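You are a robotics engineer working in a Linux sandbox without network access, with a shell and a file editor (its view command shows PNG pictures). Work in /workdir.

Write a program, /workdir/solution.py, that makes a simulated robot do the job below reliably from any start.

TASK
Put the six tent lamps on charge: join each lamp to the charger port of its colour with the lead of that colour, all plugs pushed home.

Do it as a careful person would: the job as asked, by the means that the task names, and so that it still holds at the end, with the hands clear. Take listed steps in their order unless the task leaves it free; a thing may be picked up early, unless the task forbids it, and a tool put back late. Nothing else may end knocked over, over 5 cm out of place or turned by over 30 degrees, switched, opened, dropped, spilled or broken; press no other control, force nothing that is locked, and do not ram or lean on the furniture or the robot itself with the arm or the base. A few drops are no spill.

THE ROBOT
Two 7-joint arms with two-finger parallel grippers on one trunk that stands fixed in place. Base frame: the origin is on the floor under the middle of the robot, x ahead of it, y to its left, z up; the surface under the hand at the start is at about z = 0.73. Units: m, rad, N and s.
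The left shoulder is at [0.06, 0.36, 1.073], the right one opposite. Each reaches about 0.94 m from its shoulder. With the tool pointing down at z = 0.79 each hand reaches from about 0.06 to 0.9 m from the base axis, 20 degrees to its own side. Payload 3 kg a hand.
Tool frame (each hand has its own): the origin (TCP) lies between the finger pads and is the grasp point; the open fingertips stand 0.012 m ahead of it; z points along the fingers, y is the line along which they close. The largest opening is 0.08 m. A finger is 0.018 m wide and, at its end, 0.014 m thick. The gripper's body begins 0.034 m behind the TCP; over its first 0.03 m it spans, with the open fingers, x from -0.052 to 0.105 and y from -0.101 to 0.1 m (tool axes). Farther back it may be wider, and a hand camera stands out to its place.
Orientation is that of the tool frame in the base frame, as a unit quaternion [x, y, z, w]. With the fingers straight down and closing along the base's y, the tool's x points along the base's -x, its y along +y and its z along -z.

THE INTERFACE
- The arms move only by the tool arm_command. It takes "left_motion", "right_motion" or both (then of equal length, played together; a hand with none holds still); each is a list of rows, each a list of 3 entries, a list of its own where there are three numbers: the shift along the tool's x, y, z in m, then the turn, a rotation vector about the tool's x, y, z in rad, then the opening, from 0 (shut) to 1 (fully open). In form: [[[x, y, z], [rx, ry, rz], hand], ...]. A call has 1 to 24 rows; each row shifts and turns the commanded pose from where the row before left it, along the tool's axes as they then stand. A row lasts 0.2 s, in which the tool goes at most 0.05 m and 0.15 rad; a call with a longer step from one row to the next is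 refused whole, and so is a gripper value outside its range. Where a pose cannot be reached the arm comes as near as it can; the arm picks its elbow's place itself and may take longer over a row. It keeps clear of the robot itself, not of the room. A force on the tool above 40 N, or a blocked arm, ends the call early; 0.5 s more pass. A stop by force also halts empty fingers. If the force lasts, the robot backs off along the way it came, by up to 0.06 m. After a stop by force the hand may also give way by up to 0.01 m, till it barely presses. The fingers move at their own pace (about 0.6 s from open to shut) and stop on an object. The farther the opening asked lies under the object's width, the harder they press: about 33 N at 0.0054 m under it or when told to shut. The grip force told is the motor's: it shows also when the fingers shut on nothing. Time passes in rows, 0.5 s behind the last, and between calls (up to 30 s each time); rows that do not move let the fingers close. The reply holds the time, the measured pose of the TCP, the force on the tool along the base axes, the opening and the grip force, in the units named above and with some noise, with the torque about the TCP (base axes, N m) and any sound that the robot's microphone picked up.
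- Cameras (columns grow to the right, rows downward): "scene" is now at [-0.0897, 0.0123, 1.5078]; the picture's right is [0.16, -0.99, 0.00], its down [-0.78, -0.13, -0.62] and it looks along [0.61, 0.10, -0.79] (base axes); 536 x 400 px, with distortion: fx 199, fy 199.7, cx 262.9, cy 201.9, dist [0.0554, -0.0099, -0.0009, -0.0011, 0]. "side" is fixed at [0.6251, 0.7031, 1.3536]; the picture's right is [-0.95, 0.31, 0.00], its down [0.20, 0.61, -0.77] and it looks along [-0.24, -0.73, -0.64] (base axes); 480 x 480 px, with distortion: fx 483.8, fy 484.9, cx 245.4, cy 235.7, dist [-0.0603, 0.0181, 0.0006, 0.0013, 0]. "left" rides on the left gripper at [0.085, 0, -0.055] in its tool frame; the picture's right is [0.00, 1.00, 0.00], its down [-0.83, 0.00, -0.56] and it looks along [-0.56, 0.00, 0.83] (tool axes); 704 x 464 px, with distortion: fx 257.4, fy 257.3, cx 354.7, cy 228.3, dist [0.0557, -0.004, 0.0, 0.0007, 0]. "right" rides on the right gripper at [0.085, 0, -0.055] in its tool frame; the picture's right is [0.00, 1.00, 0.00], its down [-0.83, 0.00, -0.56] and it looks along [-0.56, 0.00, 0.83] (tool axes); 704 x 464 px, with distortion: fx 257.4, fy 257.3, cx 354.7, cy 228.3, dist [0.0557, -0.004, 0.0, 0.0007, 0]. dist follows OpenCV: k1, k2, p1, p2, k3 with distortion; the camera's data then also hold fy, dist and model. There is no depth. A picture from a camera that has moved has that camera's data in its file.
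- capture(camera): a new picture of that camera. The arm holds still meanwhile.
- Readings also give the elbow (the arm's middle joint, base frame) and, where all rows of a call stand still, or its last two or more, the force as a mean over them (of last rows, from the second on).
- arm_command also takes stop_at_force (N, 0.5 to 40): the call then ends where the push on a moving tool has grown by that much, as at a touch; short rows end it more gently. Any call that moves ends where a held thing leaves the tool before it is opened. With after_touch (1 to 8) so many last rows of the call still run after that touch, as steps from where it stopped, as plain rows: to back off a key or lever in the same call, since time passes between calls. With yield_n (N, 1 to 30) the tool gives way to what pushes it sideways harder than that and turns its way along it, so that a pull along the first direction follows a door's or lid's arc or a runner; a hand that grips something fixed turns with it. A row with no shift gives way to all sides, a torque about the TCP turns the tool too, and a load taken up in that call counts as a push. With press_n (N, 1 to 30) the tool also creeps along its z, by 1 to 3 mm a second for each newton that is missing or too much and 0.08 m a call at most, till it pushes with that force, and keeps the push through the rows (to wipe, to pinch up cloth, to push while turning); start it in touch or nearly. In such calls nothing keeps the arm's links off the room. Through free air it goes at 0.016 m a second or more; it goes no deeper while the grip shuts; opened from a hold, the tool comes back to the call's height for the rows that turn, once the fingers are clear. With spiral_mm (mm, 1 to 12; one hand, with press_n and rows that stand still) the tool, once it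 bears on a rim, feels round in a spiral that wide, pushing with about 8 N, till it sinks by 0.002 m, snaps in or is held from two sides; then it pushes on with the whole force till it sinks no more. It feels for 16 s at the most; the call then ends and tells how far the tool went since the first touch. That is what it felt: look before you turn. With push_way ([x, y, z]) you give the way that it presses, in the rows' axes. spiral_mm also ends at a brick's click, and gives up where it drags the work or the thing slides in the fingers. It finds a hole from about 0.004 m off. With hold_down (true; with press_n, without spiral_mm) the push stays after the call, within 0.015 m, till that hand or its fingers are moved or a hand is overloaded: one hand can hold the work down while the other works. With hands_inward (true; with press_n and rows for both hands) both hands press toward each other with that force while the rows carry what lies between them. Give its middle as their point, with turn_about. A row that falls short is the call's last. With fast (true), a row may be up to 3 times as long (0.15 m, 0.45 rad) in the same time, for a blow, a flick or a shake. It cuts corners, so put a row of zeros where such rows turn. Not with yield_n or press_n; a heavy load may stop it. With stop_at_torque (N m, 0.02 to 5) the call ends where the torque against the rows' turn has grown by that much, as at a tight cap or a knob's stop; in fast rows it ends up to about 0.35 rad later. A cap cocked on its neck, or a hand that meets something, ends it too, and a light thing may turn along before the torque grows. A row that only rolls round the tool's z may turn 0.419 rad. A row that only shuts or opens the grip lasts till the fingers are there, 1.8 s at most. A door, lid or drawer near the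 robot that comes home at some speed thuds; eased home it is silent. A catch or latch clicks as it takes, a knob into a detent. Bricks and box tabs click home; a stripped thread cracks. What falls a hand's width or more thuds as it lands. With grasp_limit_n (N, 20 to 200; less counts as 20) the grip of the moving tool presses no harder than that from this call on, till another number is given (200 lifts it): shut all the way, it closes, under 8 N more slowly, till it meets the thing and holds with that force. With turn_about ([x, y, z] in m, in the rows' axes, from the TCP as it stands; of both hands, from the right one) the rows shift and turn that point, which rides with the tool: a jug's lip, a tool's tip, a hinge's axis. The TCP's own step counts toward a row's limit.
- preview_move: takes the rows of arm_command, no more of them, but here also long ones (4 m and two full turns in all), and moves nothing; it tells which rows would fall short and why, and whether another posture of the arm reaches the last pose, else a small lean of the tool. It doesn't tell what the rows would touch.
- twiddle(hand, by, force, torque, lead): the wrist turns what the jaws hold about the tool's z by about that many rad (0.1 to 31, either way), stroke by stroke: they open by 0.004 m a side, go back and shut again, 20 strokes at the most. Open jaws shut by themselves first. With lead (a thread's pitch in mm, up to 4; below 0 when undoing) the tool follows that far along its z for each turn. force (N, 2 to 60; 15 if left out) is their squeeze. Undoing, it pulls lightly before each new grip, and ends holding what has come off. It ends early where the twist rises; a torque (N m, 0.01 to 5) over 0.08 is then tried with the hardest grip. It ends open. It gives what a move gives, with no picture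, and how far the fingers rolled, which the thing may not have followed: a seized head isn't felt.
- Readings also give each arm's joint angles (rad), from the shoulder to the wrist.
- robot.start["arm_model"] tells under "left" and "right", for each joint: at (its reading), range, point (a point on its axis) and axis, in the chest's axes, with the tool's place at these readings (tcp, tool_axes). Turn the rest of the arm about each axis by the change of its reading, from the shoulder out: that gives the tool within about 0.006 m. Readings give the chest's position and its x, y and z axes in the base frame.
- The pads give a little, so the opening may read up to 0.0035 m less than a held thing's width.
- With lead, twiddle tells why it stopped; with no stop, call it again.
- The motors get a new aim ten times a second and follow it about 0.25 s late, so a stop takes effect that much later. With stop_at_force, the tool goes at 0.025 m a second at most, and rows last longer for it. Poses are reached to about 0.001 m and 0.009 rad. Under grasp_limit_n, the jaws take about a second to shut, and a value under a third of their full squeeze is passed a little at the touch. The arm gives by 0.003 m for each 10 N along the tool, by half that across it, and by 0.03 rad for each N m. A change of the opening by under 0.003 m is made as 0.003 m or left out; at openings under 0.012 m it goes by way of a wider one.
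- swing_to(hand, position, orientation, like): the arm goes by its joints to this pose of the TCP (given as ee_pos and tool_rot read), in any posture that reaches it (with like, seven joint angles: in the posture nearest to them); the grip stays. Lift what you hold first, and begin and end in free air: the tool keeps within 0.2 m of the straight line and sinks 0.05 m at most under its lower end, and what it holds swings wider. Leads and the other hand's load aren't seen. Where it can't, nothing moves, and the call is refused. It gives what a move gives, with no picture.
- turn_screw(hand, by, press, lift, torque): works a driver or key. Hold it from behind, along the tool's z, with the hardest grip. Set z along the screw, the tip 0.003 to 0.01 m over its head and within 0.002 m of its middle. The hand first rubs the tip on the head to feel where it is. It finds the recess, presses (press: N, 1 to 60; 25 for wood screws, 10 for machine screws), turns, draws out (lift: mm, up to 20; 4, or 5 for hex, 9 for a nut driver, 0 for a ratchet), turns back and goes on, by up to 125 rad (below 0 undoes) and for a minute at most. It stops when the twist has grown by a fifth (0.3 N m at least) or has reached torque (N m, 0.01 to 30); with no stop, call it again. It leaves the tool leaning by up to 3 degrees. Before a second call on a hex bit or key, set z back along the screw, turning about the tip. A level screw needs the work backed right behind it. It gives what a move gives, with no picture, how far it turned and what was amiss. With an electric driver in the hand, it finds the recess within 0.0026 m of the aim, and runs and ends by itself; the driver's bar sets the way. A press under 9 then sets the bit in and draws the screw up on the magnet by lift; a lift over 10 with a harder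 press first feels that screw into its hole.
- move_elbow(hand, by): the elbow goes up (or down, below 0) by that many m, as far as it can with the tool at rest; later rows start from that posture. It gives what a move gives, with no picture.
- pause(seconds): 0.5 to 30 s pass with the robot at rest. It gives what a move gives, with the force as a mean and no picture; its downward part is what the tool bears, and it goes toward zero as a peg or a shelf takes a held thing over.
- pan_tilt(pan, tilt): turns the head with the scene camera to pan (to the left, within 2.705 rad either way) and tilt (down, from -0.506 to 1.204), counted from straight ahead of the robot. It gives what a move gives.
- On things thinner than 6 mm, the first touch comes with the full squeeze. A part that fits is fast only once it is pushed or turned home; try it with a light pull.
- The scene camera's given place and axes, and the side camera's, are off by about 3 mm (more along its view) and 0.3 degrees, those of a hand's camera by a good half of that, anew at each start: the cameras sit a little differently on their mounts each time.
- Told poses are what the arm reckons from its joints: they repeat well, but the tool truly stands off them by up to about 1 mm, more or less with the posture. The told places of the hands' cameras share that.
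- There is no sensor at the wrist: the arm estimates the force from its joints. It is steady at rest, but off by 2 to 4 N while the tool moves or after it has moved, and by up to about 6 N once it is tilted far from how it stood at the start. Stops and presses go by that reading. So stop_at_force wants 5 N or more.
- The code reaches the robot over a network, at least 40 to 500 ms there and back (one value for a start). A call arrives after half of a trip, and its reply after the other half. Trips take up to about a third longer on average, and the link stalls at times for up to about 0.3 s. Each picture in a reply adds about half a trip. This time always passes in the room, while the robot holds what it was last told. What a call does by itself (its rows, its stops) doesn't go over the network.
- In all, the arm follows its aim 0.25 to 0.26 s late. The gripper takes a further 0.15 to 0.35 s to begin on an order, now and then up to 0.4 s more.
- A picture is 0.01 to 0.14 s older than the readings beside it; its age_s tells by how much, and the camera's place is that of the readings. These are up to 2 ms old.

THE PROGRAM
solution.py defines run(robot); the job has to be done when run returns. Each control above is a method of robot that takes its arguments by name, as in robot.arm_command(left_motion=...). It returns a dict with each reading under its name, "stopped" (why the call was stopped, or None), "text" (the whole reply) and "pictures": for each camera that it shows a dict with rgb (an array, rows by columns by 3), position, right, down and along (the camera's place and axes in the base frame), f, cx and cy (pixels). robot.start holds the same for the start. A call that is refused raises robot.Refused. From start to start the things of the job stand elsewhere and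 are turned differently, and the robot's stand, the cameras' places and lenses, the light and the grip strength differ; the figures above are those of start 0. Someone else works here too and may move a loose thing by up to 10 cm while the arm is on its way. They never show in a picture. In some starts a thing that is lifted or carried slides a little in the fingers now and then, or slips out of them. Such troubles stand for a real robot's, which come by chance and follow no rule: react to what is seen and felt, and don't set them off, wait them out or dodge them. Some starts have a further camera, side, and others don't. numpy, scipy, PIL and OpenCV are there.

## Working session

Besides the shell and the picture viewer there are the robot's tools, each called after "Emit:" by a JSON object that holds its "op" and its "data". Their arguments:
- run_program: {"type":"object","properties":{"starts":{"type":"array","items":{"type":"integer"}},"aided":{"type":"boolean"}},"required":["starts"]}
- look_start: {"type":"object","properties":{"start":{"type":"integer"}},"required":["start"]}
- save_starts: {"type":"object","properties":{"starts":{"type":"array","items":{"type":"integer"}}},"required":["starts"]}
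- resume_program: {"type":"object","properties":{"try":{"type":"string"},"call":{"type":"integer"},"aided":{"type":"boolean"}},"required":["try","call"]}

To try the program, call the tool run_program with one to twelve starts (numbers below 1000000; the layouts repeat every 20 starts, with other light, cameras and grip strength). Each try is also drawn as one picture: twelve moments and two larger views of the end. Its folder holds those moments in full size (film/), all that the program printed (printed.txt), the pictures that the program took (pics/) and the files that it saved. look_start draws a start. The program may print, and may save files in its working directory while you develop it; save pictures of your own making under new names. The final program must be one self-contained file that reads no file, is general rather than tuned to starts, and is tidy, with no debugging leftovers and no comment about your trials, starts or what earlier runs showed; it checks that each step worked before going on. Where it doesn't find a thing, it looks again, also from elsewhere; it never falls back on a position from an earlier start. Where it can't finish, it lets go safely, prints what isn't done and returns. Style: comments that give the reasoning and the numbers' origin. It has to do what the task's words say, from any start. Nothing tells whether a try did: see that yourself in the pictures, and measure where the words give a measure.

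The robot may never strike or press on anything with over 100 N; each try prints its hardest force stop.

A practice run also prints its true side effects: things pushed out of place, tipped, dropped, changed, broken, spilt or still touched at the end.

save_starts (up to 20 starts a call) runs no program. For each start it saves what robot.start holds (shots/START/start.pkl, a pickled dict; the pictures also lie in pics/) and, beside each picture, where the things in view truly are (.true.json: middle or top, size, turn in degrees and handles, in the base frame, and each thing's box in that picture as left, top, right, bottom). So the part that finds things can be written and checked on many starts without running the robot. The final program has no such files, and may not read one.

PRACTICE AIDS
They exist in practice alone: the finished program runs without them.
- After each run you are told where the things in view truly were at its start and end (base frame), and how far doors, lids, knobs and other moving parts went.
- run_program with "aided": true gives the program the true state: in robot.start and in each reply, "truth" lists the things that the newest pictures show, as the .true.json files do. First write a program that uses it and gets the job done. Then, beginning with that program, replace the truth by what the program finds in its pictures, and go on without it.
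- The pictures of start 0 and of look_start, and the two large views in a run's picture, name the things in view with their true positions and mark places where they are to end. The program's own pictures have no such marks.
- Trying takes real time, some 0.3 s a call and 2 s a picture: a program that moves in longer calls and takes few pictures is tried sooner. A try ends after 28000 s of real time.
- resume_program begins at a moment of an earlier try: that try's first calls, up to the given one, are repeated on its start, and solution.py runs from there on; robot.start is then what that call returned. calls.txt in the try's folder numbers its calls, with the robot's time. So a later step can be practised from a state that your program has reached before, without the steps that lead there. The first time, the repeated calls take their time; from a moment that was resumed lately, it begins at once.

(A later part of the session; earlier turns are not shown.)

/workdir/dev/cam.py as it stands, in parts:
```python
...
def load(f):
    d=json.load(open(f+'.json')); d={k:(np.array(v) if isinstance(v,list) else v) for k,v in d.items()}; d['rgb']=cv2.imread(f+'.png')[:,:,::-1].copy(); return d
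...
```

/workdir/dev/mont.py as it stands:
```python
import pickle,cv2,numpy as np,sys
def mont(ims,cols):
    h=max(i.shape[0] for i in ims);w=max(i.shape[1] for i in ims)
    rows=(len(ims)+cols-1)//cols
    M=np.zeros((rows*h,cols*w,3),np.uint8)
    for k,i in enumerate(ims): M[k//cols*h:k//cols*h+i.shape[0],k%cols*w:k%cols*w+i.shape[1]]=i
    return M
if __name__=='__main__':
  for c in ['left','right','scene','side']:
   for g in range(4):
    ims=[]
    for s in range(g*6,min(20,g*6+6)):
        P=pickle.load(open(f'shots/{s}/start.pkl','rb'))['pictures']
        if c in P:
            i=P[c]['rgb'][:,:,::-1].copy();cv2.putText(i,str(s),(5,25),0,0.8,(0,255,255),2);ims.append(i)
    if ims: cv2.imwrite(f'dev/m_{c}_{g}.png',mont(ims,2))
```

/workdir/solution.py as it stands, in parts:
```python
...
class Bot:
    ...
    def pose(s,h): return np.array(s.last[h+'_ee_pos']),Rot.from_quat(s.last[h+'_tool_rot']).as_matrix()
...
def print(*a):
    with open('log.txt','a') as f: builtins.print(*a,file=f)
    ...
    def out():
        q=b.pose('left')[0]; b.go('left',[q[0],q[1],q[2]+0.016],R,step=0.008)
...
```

View /workdir/start0/pics/000_side.png

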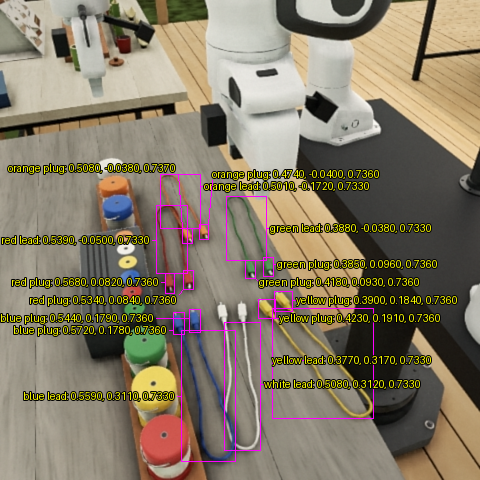

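View /workdir/dev/plans.png

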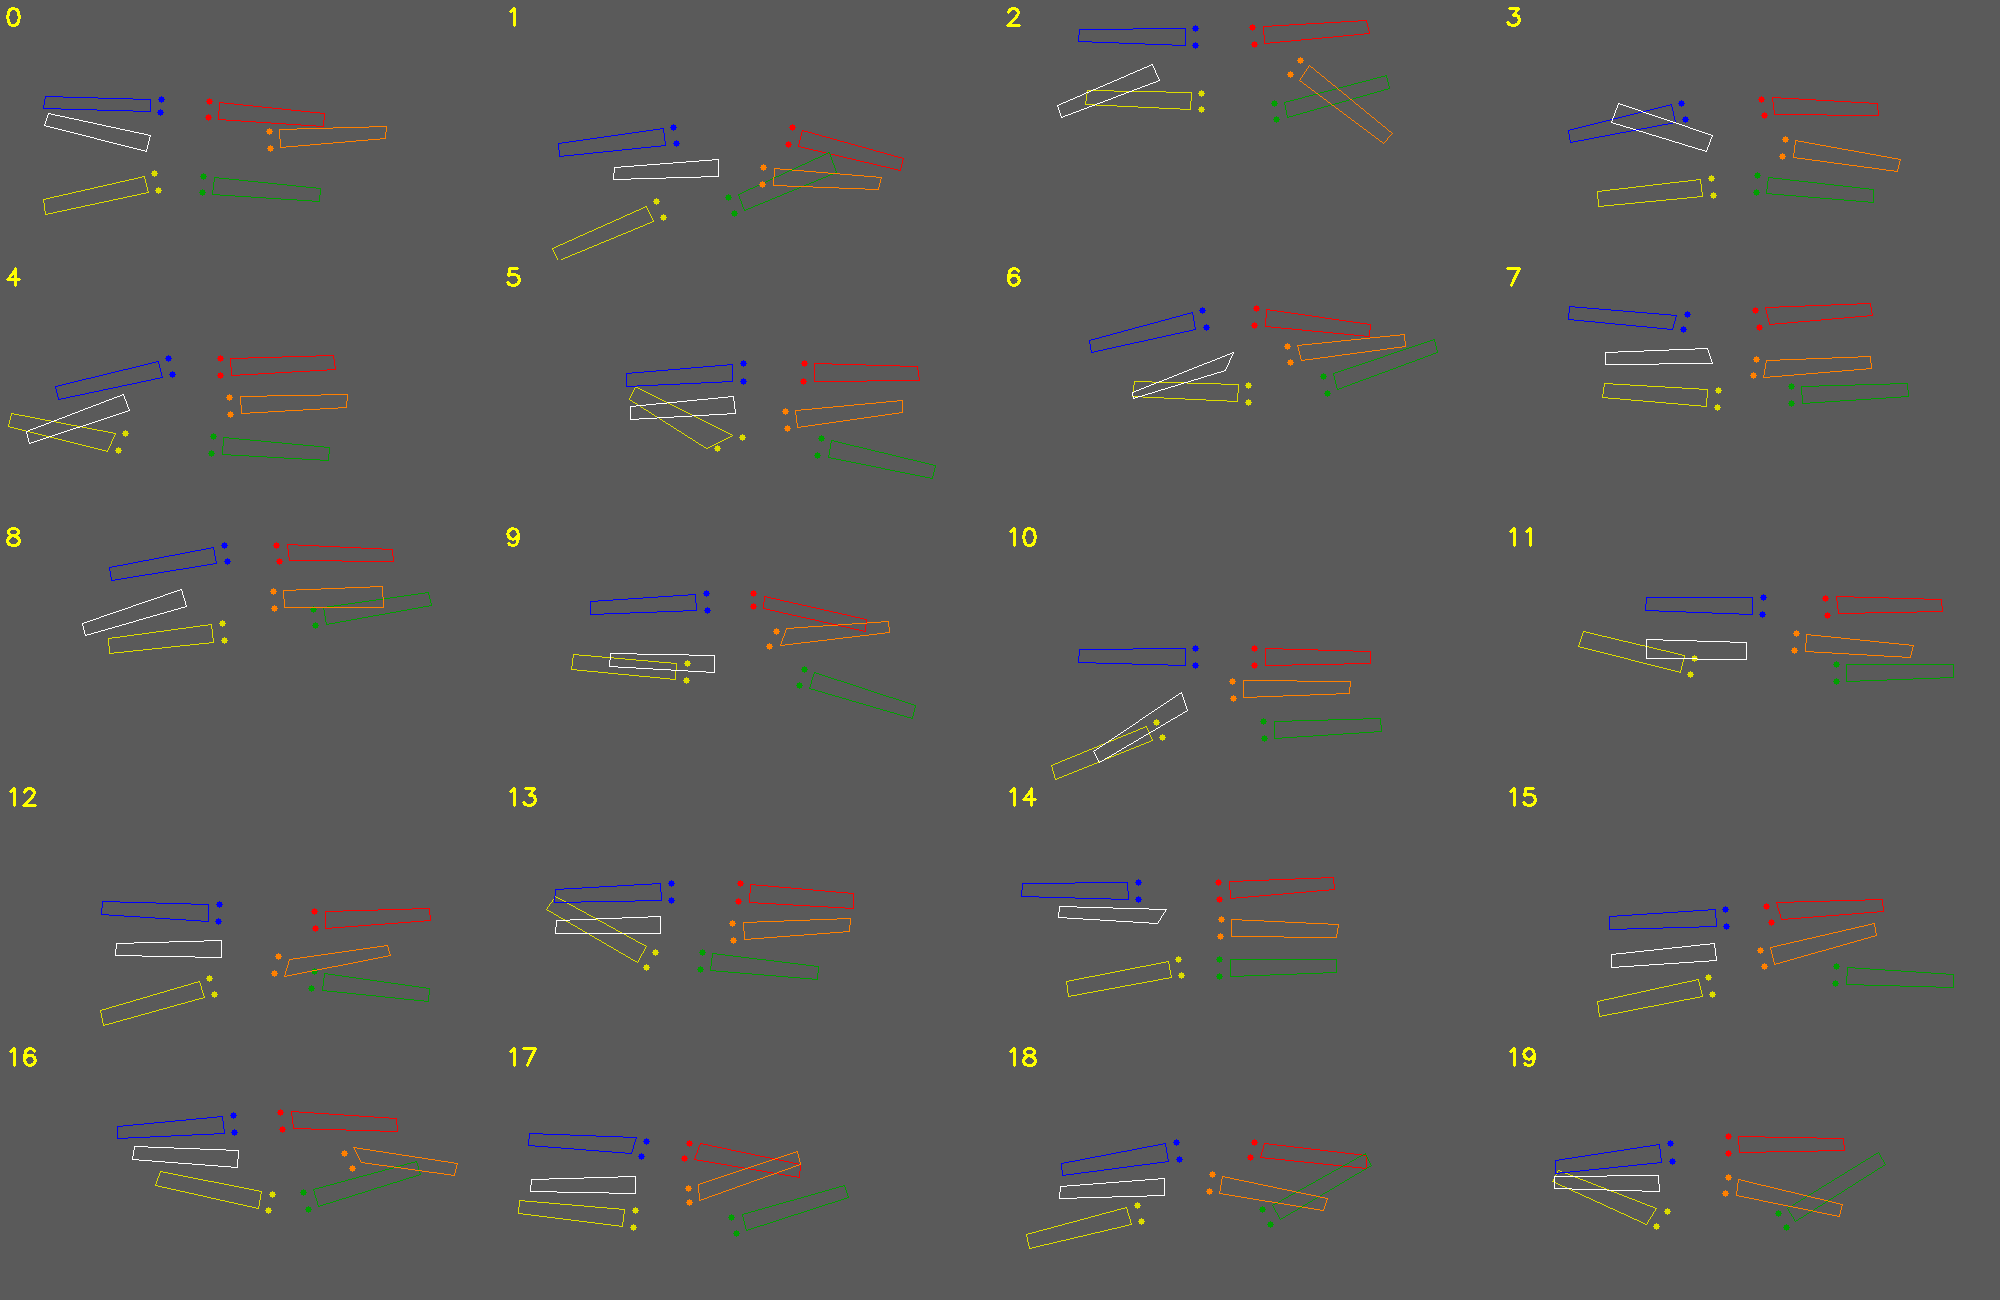

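```bash
cd /workdir; cat dev/plan.py; cat solution.py | head -120; python3 -c "
import pickle,numpy as np
np.set_printoptions(precision=3,suppress=True,linewidth=200)
for s in range(20):
    S=pickle.load(open(f'shots/{s}/start.pkl','rb'))
    print(s,np.array(S['left_ee_pos']),np.array(S['right_ee_pos']),np.array(S['left_tool_rot']),np.array(S['chest position']),list(S['pictures']), S['head pan, tilt'])
print(S.keys())
print(S['arm_model']['left'])
"
```

```text
import json,numpy as np,cv2
cols=dict(red=(0,0,255),yellow=(0,220,220),green=(0,160,0),blue=(255,0,0),orange=(0,128,255),white=(255,255,255))
ims=[]
from mont import mont
names=set()
for s in range(20):
    T={}
    for c in ['scene','left','right','side']:
        for t in json.load(open(f'shots/{s}/pics/000_{c}.true.json'))['things']:
            T[(t['name'],tuple(t['centre']))]=t; names.add(t['name'])
    im=np.full((260,500,3),90,np.uint8)
    P=lambda p:(int(250-p[1]*500),int(260-(p[0]-0.25)*500))
    for t in T.values():
        c=cols.get(t['name'].split()[0],(0,0,0))
        if 'corners' in t: cv2.polylines(im,[np.array([P(p) for p in t['corners']])],True,c,1)
        else: cv2.circle(im,P(t['centre']),3,c,-1)
    cv2.putText(im,str(s),(5,25),0,0.8,(0,255,255),2)
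    ims.append(im)
    a=np.array([t['centre'] for t in T.values() if 'plug' in t['name']])
    print(s,len(a),a.min(0),a.max(0))
print(names)
cv2.imwrite('dev/plans.png',mont(ims,4))
import time, pickle, numpy as np, cv2
from scipy.spatial.transform import Rotation as Rot
np.set_printoptions(precision=4,suppress=True,linewidth=200)
DOWN=np.array([[-1.,0,0],[0,1,0],[0,0,-1]])
def rv(v): return Rot.from_rotvec(v).as_matrix()
def Rz(a): return rv([0,0,np.radians(a)])
def Ry(a): return rv([0,np.radians(a),0])
def Rx(a): return rv([np.radians(a),0,0])
class Bot:
    def __init__(s,robot):
        s.r=robot; s.last=robot.start; s.grip={h:min(1,s.last[h+'_grip_width']/0.08) for h in('left','right')}; s.n=0; s.cmd={h:s.pose(h) for h in ('left','right')}
    def pose(s,h): return np.array(s.last[h+'_ee_pos']),Rot.from_quat(s.last[h+'_tool_rot']).as_matrix()
    def call(s,name,**k):
        t=time.time(); r=getattr(s.r,name)(**k)
        if 'left_ee_pos' in r: s.last=r
        ex=[l for l in r['text'].split('\n') if not l.startswith(('time','left_','right_','chest','head','left joints','right joints','stops'))]
        if name!='capture': print(f'[{name} {time.time()-t:.1f}s t={r.get("time")}] stopped={r.get("stopped")} {ex}')
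        return r
    def rows(s,h,way,g=None,step=0.045,turn=0.14):
        p,R=s.cmd[h]; out=[]
        if g is not None: s.grip[h]=g
        for q,Q in way:
            q=np.array(q,float); w=Rot.from_matrix(R.T@Q).as_rotvec()
            n=max(1,int(np.ceil(max(np.linalg.norm(q-p)/step,np.linalg.norm(w)/turn))))
            d=(q-p)/n
            for i in range(n):
                out.append([(R.T@d).tolist(),(w/n).tolist(),float(s.grip[h])]); R=R@rv(w/n)
            p=q
        s.cmd[h]=(p,R)
        return out
    def go(s,h,p,R,g=None,step=0.045,turn=0.14,**k):
        rows=s.rows(h,[(p,R)],g,step,turn)
        for i in range(0,len(rows),24):
            r=s.call('arm_command',**{h+'_motion':rows[i:i+24]},**k)
            if r['stopped']: break
        if r['stopped'] or 'press_n' in k: s.cmd[h]=s.pose(h)
        q,Q=s.pose(h); print('  ',h,'at',q,'err',q-p,Rot.from_matrix(Q@R.T).as_rotvec(),'F',r[h+'_ft_force'],'w',r[h+'_grip_width'],r[h+'_grasp_force'])
        return r
    def cap(s,c,name=None):
        r=s.call('capture',camera=c); s.n+=1
        pickle.dump(r,open(f'cap_{name or s.n}.pkl','wb'))
        return r['pictures'][c]
def lookat(cam,target,up=(0,0,1)):
    # tool pose that puts the hand camera at cam looking at target
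    a=np.array(target,float)-cam;a/=np.linalg.norm(a)
    d=np.array(up,float);d=d-a*(a@d);d/=np.linalg.norm(d);r=np.cross(d,a)
    C=np.array([[0,1,0],[-.8262,0,-.5634],[-.5634,0,.8262]])
    R=np.array([r,d,a]).T@C
    return np.array(cam)-R@[0.085,0,-0.055],R
import builtins
def print(*a):
    with open('log.txt','a') as f: builtins.print(*a,file=f)
def run(robot):
    b=Bot(robot); b.grip['left']=0
    R=Rz(20)@Ry(-45)@DOWN
    def press(sp=None,n=18):
        k=dict(spiral_mm=sp) if sp else {}
        r=b.call('arm_command',left_motion=[[[0,0,0],[0,0,0],0]]*(2 if sp else 8),press_n=n,push_way=[.707,0,.707],**k)
        b.cmd['left']=b.pose('left');print('   ->',b.pose('left')[0],r['left_ft_force'],r.get('left_mean force'))
        return b.pose('left')[0]
    p=np.array([0.6213,0.0730,0.8280])
    b.go('left',p,R)
    c=press(4)
    def out():
        q=b.pose('left')[0]; b.go('left',[q[0],q[1],q[2]+0.016],R,step=0.008)
    out()
    for d in ([0,.002],[0,.003],[.002,0],[-.003,0]):
        print('offset',d)
        b.go('left',[c[0]+d[0],c[1]+d[1],0.8275],R)
        press(); out()
    R=Rz(30)@Ry(-45)@DOWN
    tip=np.array([0.6305,0.0771,0.7988])-c; tip=Rz(10)@tip
    hole=np.array([0.6288,0.3399,0.824])
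    b.go('left',[0.55,0.1,0.92],R)
    b.go('left',hole-tip+[0,0,0.07],R); b.cap('left')
    b.go('left',hole-tip+[0,0,0.04],R); b.cap('left')
    b.go('left',hole-tip+[0.002,0.003,0.0115],R); b.cap('left')
    press(5); b.cap('left');b.cap('side')
    q=b.pose('left')[0]
    b.go('left',q,R,g=0.024/0.08)
    b.go('left',q+Rz(30)@[-0.06,0,0.02],R);b.cap('left')
    t=b.call('swing_to',hand='left',position=[0.6,0.25,1.05],orientation=[0,1,0,0],like=[0.2,0,0.1,2.1,0,0.9,0.3]);print(t['left_joint angles']);b.cap('left')
0 [0.466 0.22  1.039] [ 0.625 -0.12   1.046] [0. 1. 0. 0.] [-0.     0.     1.073] ['scene', 'right', 'left', 'side'] [0.164, 0.904]
1 [0.551 0.27  1.096] [ 0.577 -0.19   1.077] [0. 1. 0. 0.] [-0.    -0.     1.073] ['scene', 'right', 'left', 'side'] [0.122, 0.946]
2 [0.64  0.205 1.096] [ 0.48  -0.183  1.011] [ 0.     1.    -0.001  0.001] [-0.     0.     1.073] ['scene', 'right', 'left', 'side'] [0.152, 0.848]
3 [0.629 0.19  1.006] [ 0.558 -0.27   1.03 ] [0. 1. 0. 0.] [-0.    -0.     1.073] ['scene', 'right', 'left', 'side'] [0.115, 0.902]
4 [0.424 0.314 1.006] [ 0.642 -0.129  1.016] [-0.001  1.     0.     0.   ] [0.    0.    1.073] ['scene', 'right', 'left', 'side'] [0.185, 0.89]
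5 [0.483 0.047 1.032] [ 0.51  -0.433  1.008] [0. 1. 0. 0.] [-0.     0.     1.073] ['scene', 'right', 'left', 'side'] [-0.049, 0.89]
6 [0.641 0.202 1.104] [ 0.436 -0.313  0.998] [0. 1. 0. 0.] [ 0.    -0.     1.073] ['scene', 'right', 'left', 'side'] [-0.126, 0.78]
7 [0.657 0.209 1.015] [ 0.528 -0.281  1.01 ] [ 0.     1.     0.    -0.001] [0.    0.    1.073] ['scene', 'right', 'left', 'side'] [-0.045, 0.834]
8 [0.601 0.18  1.043] [ 0.583 -0.316  1.059] [0.001 1.    0.    0.   ] [-0.    -0.     1.073] ['scene', 'right', 'left', 'side'] [0.059, 0.796]
9 [0.569 0.158 1.029] [ 0.552 -0.217  1.066] [0. 1. 0. 0.] [0.    0.    1.073] ['scene', 'right', 'left', 'side'] [-0.002, 0.862]
10 [0.58  0.215 1.097] [ 0.477 -0.256  1.007] [0. 1. 0. 0.] [-0.    -0.     1.073] ['scene', 'right', 'left', 'side'] [0.127, 0.944]
11 [0.663 0.171 1.093] [ 0.459 -0.342  1.05 ] [0. 1. 0. 0.] [-0.    -0.     1.073] ['scene', 'right', 'left', 'side'] [-0.084, 0.84]
12 [0.566 0.161 1.075] [ 0.487 -0.37   1.044] [0. 1. 0. 0.] [ 0.    -0.     1.073] ['scene', 'right', 'left', 'side'] [-0.035, 0.934]
13 [0.49  0.278 1.009] [ 0.499 -0.144  1.012] [0.    1.    0.    0.001] [-0.     0.     1.073] ['scene', 'right', 'left', 'side'] [0.101, 0.878]
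14 [0.557 0.312 1.022] [ 0.582 -0.183  1.081] [0.001 1.    0.    0.   ] [-0.    -0.     1.073] ['scene', 'right', 'left', 'side'] [0.18, 0.88]
15 [0.549 0.096 1.031] [ 0.593 -0.344  1.077] [0. 1. 0. 0.] [0.    0.    1.073] ['scene', 'right', 'left', 'side'] [-0.175, 0.977]
16 [0.482 0.052 1.02 ] [ 0.557 -0.353  1.069] [0. 1. 0. 0.] [-0.    -0.     1.073] ['scene', 'right', 'left', 'side'] [-0.047, 0.846]
17 [0.543 0.4   1.061] [ 0.68  -0.154  1.073] [0. 1. 0. 0.] [-0.     0.     1.073] ['scene', 'right', 'left', 'side'] [0.187, 0.88]
18 [0.578 0.329 1.021] [ 0.523 -0.145  1.067] [ 0.001  1.     0.    -0.001] [ 0.    -0.     1.073] ['scene', 'right', 'left', 'side'] [0.159, 0.873]
19 [0.578 0.225 1.027] [ 0.495 -0.159  1.057] [0. 1. 0. 0.] [-0.     0.     1.073] ['scene', 'right', 'left', 'side'] [0.091, 0.869]
dict_keys(['stopped', 'text', 'time', 'left_ee_pos', 'left_tool_rot', 'left_ft_force', 'left_ft_torque', 'left_grip_width', 'left_grasp_force', 'left_joint angles', 'left_elbow', 'right_ee_pos', 'right_tool_rot', 'right_ft_force', 'right_ft_torque', 'right_grip_width', 'right_grasp_force', 'right_joint angles', 'right_elbow', 'chest position', 'chest axes', 'head pan, tilt', 'pictures', 'arm_model'])
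{'at': [0.15638, 0.01152, 0.09931, 2.17311, -0.00157, 0.95696, 0.25621], 'range': [[-2.86234, 2.86234], [-1.72788, 1.72788], [-2.86234, 2.86234], [0.10472, 3.03687], [-2.86234, 2.86234], [-0.57596, 3.12414], [-3.64774, 2.07694]], 'point': [[0.06, 0.36, 0.0], [0.06, 0.36, 0.0], [0.0636, 0.3594, 0.316], [0.1434, 0.3386, 0.315], [0.493, 0.247, 0.1613], [0.493, 0.247, 0.1613], [0.5782, 0.2247, 0.0543]], 'axis': [[0.0, 0.0, -1.0], [0.1557, 0.9878, 0.0], [-0.0113, 0.0018, -0.9999], [0.2528, 0.9675, -0.0011], [-0.7908, 0.2073, 0.5759], [0.2537, 0.9673, 0.0001], [-0.0001, -0.0001, 1.0]], 'slides': [False, False, False, False, False, False, False], 'tcp': [0.5782, 0.2247, -0.0457], 'tool_axes': [[-1.0, 0.0003, -0.0001], [0.0003, 1.0, 0.0001], [0.0001, 0.0001, -1.0]]}
```

```bash
cd /workdir; python3 - <<'E'
import pickle,json,numpy as np
np.set_printoptions(precision=4,suppress=True,linewidth=200)
S=pickle.load(open('shots/0/start.pkl','rb'))
print(S['text'][-600:])
print({k:(v if k!='rgb' else v.shape) for k,v in S['pictures']['left'].items()})
print(json.load(open('shots/0/pics/000_left.true.json'))['things'][:3])
for s in range(20):
    z=[t['centre'][2] for c in ('scene','side') for t in json.load(open(f'shots/{s}/pics/000_{c}.true.json'))['things'] if 'plug' in t['name']]
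    P=pickle.load(open(f'shots/{s}/start.pkl','rb'))['pictures']['left']
    print(s,min(z),max(z),P['f'],P['cx'],P['cy'],P['rgb'].shape,np.array(P['dist'])[:2])
E
cat runs/005_start0/log.txt | head -60; tail -30 runs/007_start0/log.txt
```

```text
rque: [0.0, 0.0, 0.0]
left_grip_width: 0.08
left_grasp_force: 0.0
left_joint angles: [0.216, -0.319, 0.112, 2.499, 0.044, 0.96, 0.298]
left_elbow: [0.037, 0.3561, 1.3992]
right_ee_pos: [0.6254, -0.1196, 1.0456]
right_tool_rot: [0.0, 1.0, 0.0, 0.0]
right_ft_force: [0.0, 0.0, 0.0]
right_ft_torque: [0.0, 0.0, 0.0]
right_grip_width: 0.08
right_grasp_force: 0.1
right_joint angles: [0.326, 0.222, 0.082, 1.848, -0.021, 1.073, 0.415]
right_elbow: [0.1992, -0.306, 1.3632]
chest position: [-0.0001, 0.0, 1.073]
chest axes: [[1.0, 0.0, 0.0], [0.0, 1.0, 0.0], [0.0, 0.0, 1.0]]
head pan, tilt: [0.164, 0.904]
{'position': array([0.3812, 0.2193, 1.094 ]), 'right': array([-0.0007,  1.    , -0.0006]), 'down': array([0.8263, 0.001 , 0.5632]), 'along': array([ 0.5632, -0.0001, -0.8263]), 'f': 257.4, 'cx': 354.7, 'cy': 228.3, 'fy': 257.3, 'dist': array([ 0.0557, -0.004 ,  0.    ,  0.0007,  0.    ]), 'model': 'radial', 'age_s': 0.069, 'rgb': (464, 704, 3)}
[{'name': 'red lead', 'centre': [0.539, -0.05, 0.733], 'corners': [[0.566, 0.061, 0.736], [0.532, 0.063, 0.736], [0.517, -0.146, 0.735], [0.542, -0.148, 0.735]], 'top_z': 0.736, 'box': [90, 157, 251, 197]}, {'name': 'red plug', 'centre': [0.534, 0.084, 0.736], 'size': [0.013, 0.013, 0.046], 'yaw': 53.0, 'tilt': 90, 'foot_top_z': [0.73, 0.743], 'box': [247, 171, 281, 182]}, {'name': 'red plug', 'centre': [0.568, 0.082, 0.736], 'size': [0.013, 0.013, 0.046], 'yaw': 122.0, 'tilt': 90, 'foot_top_z': [0.73, 0.743], 'box': [251, 191, 283, 203]}]
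0 0.736 0.737 257.4 354.7 228.3 (464, 704, 3) [ 0.0557 -0.004 ]
1 0.736 0.736 257.4 354.7 228.3 (464, 704, 3) [ 0.0557 -0.004 ]
2 0.736 0.737 257.4 354.7 228.3 (464, 704, 3) [ 0.0557 -0.004 ]
3 0.736 0.736 257.4 354.7 228.3 (464, 704, 3) [ 0.0557 -0.004 ]
4 0.736 0.736 257.4 354.7 228.3 (464, 704, 3) [ 0.0557 -0.004 ]
5 0.736 0.736 257.4 354.7 228.3 (464, 704, 3) [ 0.0557 -0.004 ]
6 0.736 0.736 257.4 354.7 228.3 (464, 704, 3) [ 0.0557 -0.004 ]
7 0.736 0.736 257.4 354.7 228.3 (464, 704, 3) [ 0.0557 -0.004 ]
8 0.736 0.736 257.4 354.7 228.3 (464, 704, 3) [ 0.0557 -0.004 ]
9 0.736 0.736 257.4 354.7 228.3 (464, 704, 3) [ 0.0557 -0.004 ]
10 0.736 0.736 257.4 354.7 228.3 (464, 704, 3) [ 0.0557 -0.004 ]
11 0.736 0.736 257.4 354.7 228.3 (464, 704, 3) [ 0.0557 -0.004 ]
12 0.736 0.736 257.4 354.7 228.3 (464, 704, 3) [ 0.0557 -0.004 ]
13 0.736 0.737 257.4 354.7 228.3 (464, 704, 3) [ 0.0557 -0.004 ]
14 0.736 0.736 257.4 354.7 228.3 (464, 704, 3) [ 0.0557 -0.004 ]
15 0.736 0.736 257.4 354.7 228.3 (464, 704, 3) [ 0.0557 -0.004 ]
16 0.736 0.736 257.4 354.7 228.3 (464, 704, 3) [ 0.0557 -0.004 ]
17 0.736 0.736 257.4 354.7 228.3 (464, 704, 3) [ 0.0557 -0.004 ]
18 0.736 0.737 257.4 354.7 228.3 (464, 704, 3) [ 0.0557 -0.004 ]
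19 0.736 0.737 257.4 354.7 228.3 (464, 704, 3) [ 0.0557 -0.004 ]
offset [0.002, 0]
[arm_command 2.1s t=36.6] stopped=None []
   left at [0.6237 0.0731 0.8236] err [-0.0007  0.0004 -0.0039] [ 0.0046  0.0098 -0.0071] F [-2.0, 0.6, 6.3] w 0.0124 32.8
[arm_command 4.9s t=38.9] stopped=None []
   -> [0.6237 0.0729 0.8213] [-5.3, 1.9, 16.9] [-4.93, 1.73, 15.74]
[arm_command 2.2s t=40.1] stopped=None []
   left at [0.6248 0.0744 0.8306] err [ 0.0011  0.0015 -0.0067] [ 0.0036  0.0069 -0.0032] F [0.0, 0.3, 0.2] w 0.0124 32.8
offset [-0.003, 0]
[arm_command 1.5s t=41.0] stopped=None []
   left at [0.6217 0.0737 0.8256] err [ 0.0023  0.001  -0.0019] [ 0.0014 -0.0063 -0.0031] F [5.5, 2.2, 12.3] w 0.0124 33.2
[arm_command 3.3s t=43.2] stopped=None []
   -> [0.6225 0.073  0.8217] [7.7, 0.9, 15.4] [6.19, 1.11, 15.17]
[arm_command 2.8s t=44.4] stopped=None []
   left at [0.62   0.0738 0.8321] err [-0.0025  0.0008 -0.0056] [0.0046 0.009  0.0039] F [-1.0, 1.0, 1.0] w 0.0124 32.4
[arm_command 2.4s t=45.6] stopped=None []
   left at [0.548  0.1006 0.915 ] err [-0.002   0.0006 -0.005 ] [0.004  0.0093 0.0001] F [0.6, 0.5, 0.2] w 0.0124 33.1
[arm_command 4.3s t=47.5] stopped=None []
   left at [0.6189 0.3336 0.9077] err [-0.0027 -0.0006 -0.005 ] [0.0021 0.0107 0.0039] F [-0.4, 1.0, 1.9] w 0.0124 32.7
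[arm_command 1.7s t=48.5] stopped=None []
   left at [0.6186 0.3348 0.8771] err [-0.003   0.0006 -0.0056] [0.0056 0.0089 0.0075] F [0.2, 1.0, 2.7] w 0.0124 33.4
[arm_command 1.4s t=49.5] stopped=None []
   left at [0.6204 0.338  0.8505] err [-0.0032  0.0008 -0.0037] [0.0057 0.0044 0.005 ] F [1.3, 0.2, 7.3] w 0.0124 33.0
[arm_command 11.4s t=55.1] stopped=stopped in row 2 (left hand): it sank and bears again, or is held from two sides; the commanded pose is now the measured one ['the left tool went since the first touch: [0.001, -0.0019, -0.0092]', 'heard: snap', 'stopped in row 2 (left hand): it sank and bears again, or is held from two sides; the commanded pose is now the measured one']
   -> [0.6214 0.3362 0.8409] [-1.1, 0.4, 3.2] [-0.26, -0.07, 10.97]
[arm_command 1.5s t=56.8] stopped=None []
   left at [0.6213 0.3362 0.841 ] err [-0.0001  0.      0.0001] [ 0.0011  0.002  -0.004 ] F [-1.2, 1.2, 2.0] w 0.0244 0.1
[arm_command 0.6s t=57.8] stopped=None []
   left at [0.5702 0.307  0.8607] err [ 0.0008  0.0008 -0.0002] [ 0.0003  0.0018 -0.0022] F [0.7, 1.5, 1.5] w 0.0244 0.1
[swing_to 1.7s t=60.9] stopped=None []
[0.215, 0.03, -0.012, 2.087, -0.005, 1.023, 0.206]cat: runs/005_start0/log.txt: No such file or directory
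```

```bash
mkdir -p /workdir/src; cd /workdir; cat > src/a_head.py <<'E'
import itertools
from types import SimpleNamespace as Record

import cv2
import numpy as np
from scipy import ndimage, optimize, sparse, spatial
from scipy.sparse import csgraph
from scipy.spatial.transform import Rotation

DEG = np.pi / 180
UP = np.array([0.0, 0.0, 1.0])
DOWN = np.diag([-1.0, 1.0, -1.0])       # tool axes with the fingers straight down
TABLE = 0.73


def turned(vector):
    return Rotation.from_rotvec(vector).as_matrix()


def heading(angle):
    return np.array([np.cos(angle), np.sin(angle), 0.0])


def wrapped(angle):
    return (angle + np.pi) % (2 * np.pi) - np.pi


def pose_at(point, yaw=0.0, pitch=0.0, roll=0.0):
    """A pose is x, y, z, yaw, pitch, roll. With all angles zero the fingers point down and
    close along y. Pitch above zero swings the fingertips toward the camera's side. Yaw is not
    wrapped, so a straight blend of two poses never turns the wrist through its stop."""
    return np.array([*point, yaw, pitch, roll], float)


def axes(pose):
    return Rotation.from_euler('ZXY', pose[[3, 5, 4]]).as_matrix() @ DOWN


def shifted(pose, shift):
    return pose + np.r_[shift, 0.0, 0.0, 0.0]


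def blend(first, last, step=0.045, turn=0.14):
    """Poses from first (left out) to last, no farther apart than one row may go."""
    change = last - first
    count = max(np.linalg.norm(change[:3]) / step,
                (np.linalg.norm(change[3:]) + 0.4 * min(abs(change[3]), abs(change[5]))
                 + 0.4 * abs(np.sin(last[5] + first[5])) * min(abs(change[3]), abs(change[4]))) / turn)
    count = max(1, int(np.ceil(count - 1e-9)))
    return [first + change * (i + 1) / count for i in range(count)]
E
cat > dev/exp_data.py <<'E'
import pickle,builtins,time
np.set_printoptions(precision=4,suppress=True,linewidth=200)
def log(*a):
    with open('log.txt','a') as f: builtins.print(*a,file=f)
class Bot:
    def __init__(s,robot):
        s.r=robot;s.last=robot.start;s.aim={h:pose_at(s.last[h+'_ee_pos']) for h in('left','right')};s.g={h:0.08 for h in s.aim}
    def rows(s,h,way,**k):
        a=s.aim[h];out=[]
        for b in way:
            for c in blend(a,b,**k):
                R=axes(a);out.append([(R.T@(c[:3]-a[:3])).tolist(),Rotation.from_matrix(R.T@axes(c)).as_rotvec().tolist(),s.g[h]/0.08]);a=c
        return out
    def go(s,ways,**k):
        rows={h:s.rows(h,w) for h,w in ways.items()};n=max(map(len,rows.values()))
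        for h in rows: rows[h]+=[[[0,0,0],[0,0,0],s.g[h]/0.08]]*(n-len(rows[h]));s.aim[h]=ways[h][-1]
        for i in range(0,n,24):
            s.last=s.r.arm_command(**{h+'_motion':r[i:i+24] for h,r in rows.items()},**k)
        for h in ways: log(h,s.aim[h],np.array(s.last[h+'_ee_pos'])-s.aim[h][:3],s.last[h+'_joint angles'])
        log([l for l in s.last['text'].split('\n') if not l.startswith(('left_','right_','chest','head','left joints','right joints','stops'))])
    def cap(s,c,name):
        r=s.r.capture(camera=c);p=r['pictures'][c]
        if c in s.aim: p['tcp']=s.last[c+'_ee_pos'];p['quat']=s.last[c+'_tool_rot'];p['width']=s.last[c+'_grip_width']
        p['truth']=r.get('truth');p['hand']=c
        pickle.dump(p,open(name+'.pkl','wb'));return p
CAM=np.array([0.085,0,-0.055])
def campose(c,yaw,pitch):
    p=pose_at(c,yaw*DEG,pitch*DEG);return shifted(p,-axes(p)@CAM)
def run(robot):
    b=Bot(robot);H=dict(left=1,right=-1)
    T=robot.start['truth'];T=T['things'] if isinstance(T,dict) else T
    pl=np.array([t['centre'] for t in T if t['name'] in('blue plug','red plug')]);xr=pl[:,0].max()+0.063;yc=pl[:,1].mean()
    b.go({h:[campose([0.52,0.2*g,1.12],0,12)] for h,g in H.items()})
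    for h in H: b.cap(h,'p1_'+h)
    b.go({h:[campose([xr-0.15,yc+0.18*g,1.02],0,28)] for h,g in H.items()})
    for h in H: b.cap(h,'p2_'+h)
    b.go({h:[campose([xr-0.03,yc+0.19*g,1.02],50*g,25)] for h,g in H.items()})
    for h in H: b.cap(h,'p3_'+h)
    b.g={h:0.02 for h in H}
    b.go({h:[campose([xr-0.18,yc+0.2*g,0.93],80*g,45)] for h,g in H.items()})
    for h in H: b.cap(h,'p4_'+h)
    for h,g,c in (('left',1,'yellow'),('right',-1,'green')):
        o='right' if g>0 else 'left'
        P=np.mean([t['centre'] for t in T if t['name']==c+' plug'],0)
        b.go({h:[shifted(b.aim[h],[0,0,0.1])],o:[shifted(b.aim[o],[0,0,0.1]),campose([0.5,-0.4*g,1.1],0,20)]})
        p=pose_at([P[0]+0.015,P[1]+0.04*g,0.80],88*DEG*g,45*DEG)
        b.go({h:[shifted(p,[0,0,0.12]),p]});b.cap(h,'p5_'+h)
        if g>0:
            b.go({h:[pose_at([P[0]+0.08,P[1]+0.02*g,0.84],88*DEG*g,45*DEG)]});b.cap(h,'p6_'+h)
    b.go({h:[shifted(b.aim[h],[0,0,0.12])] for h in H})
E
cat src/a_head.py dev/exp_data.py > solution.py
```

```text
(no output)
```

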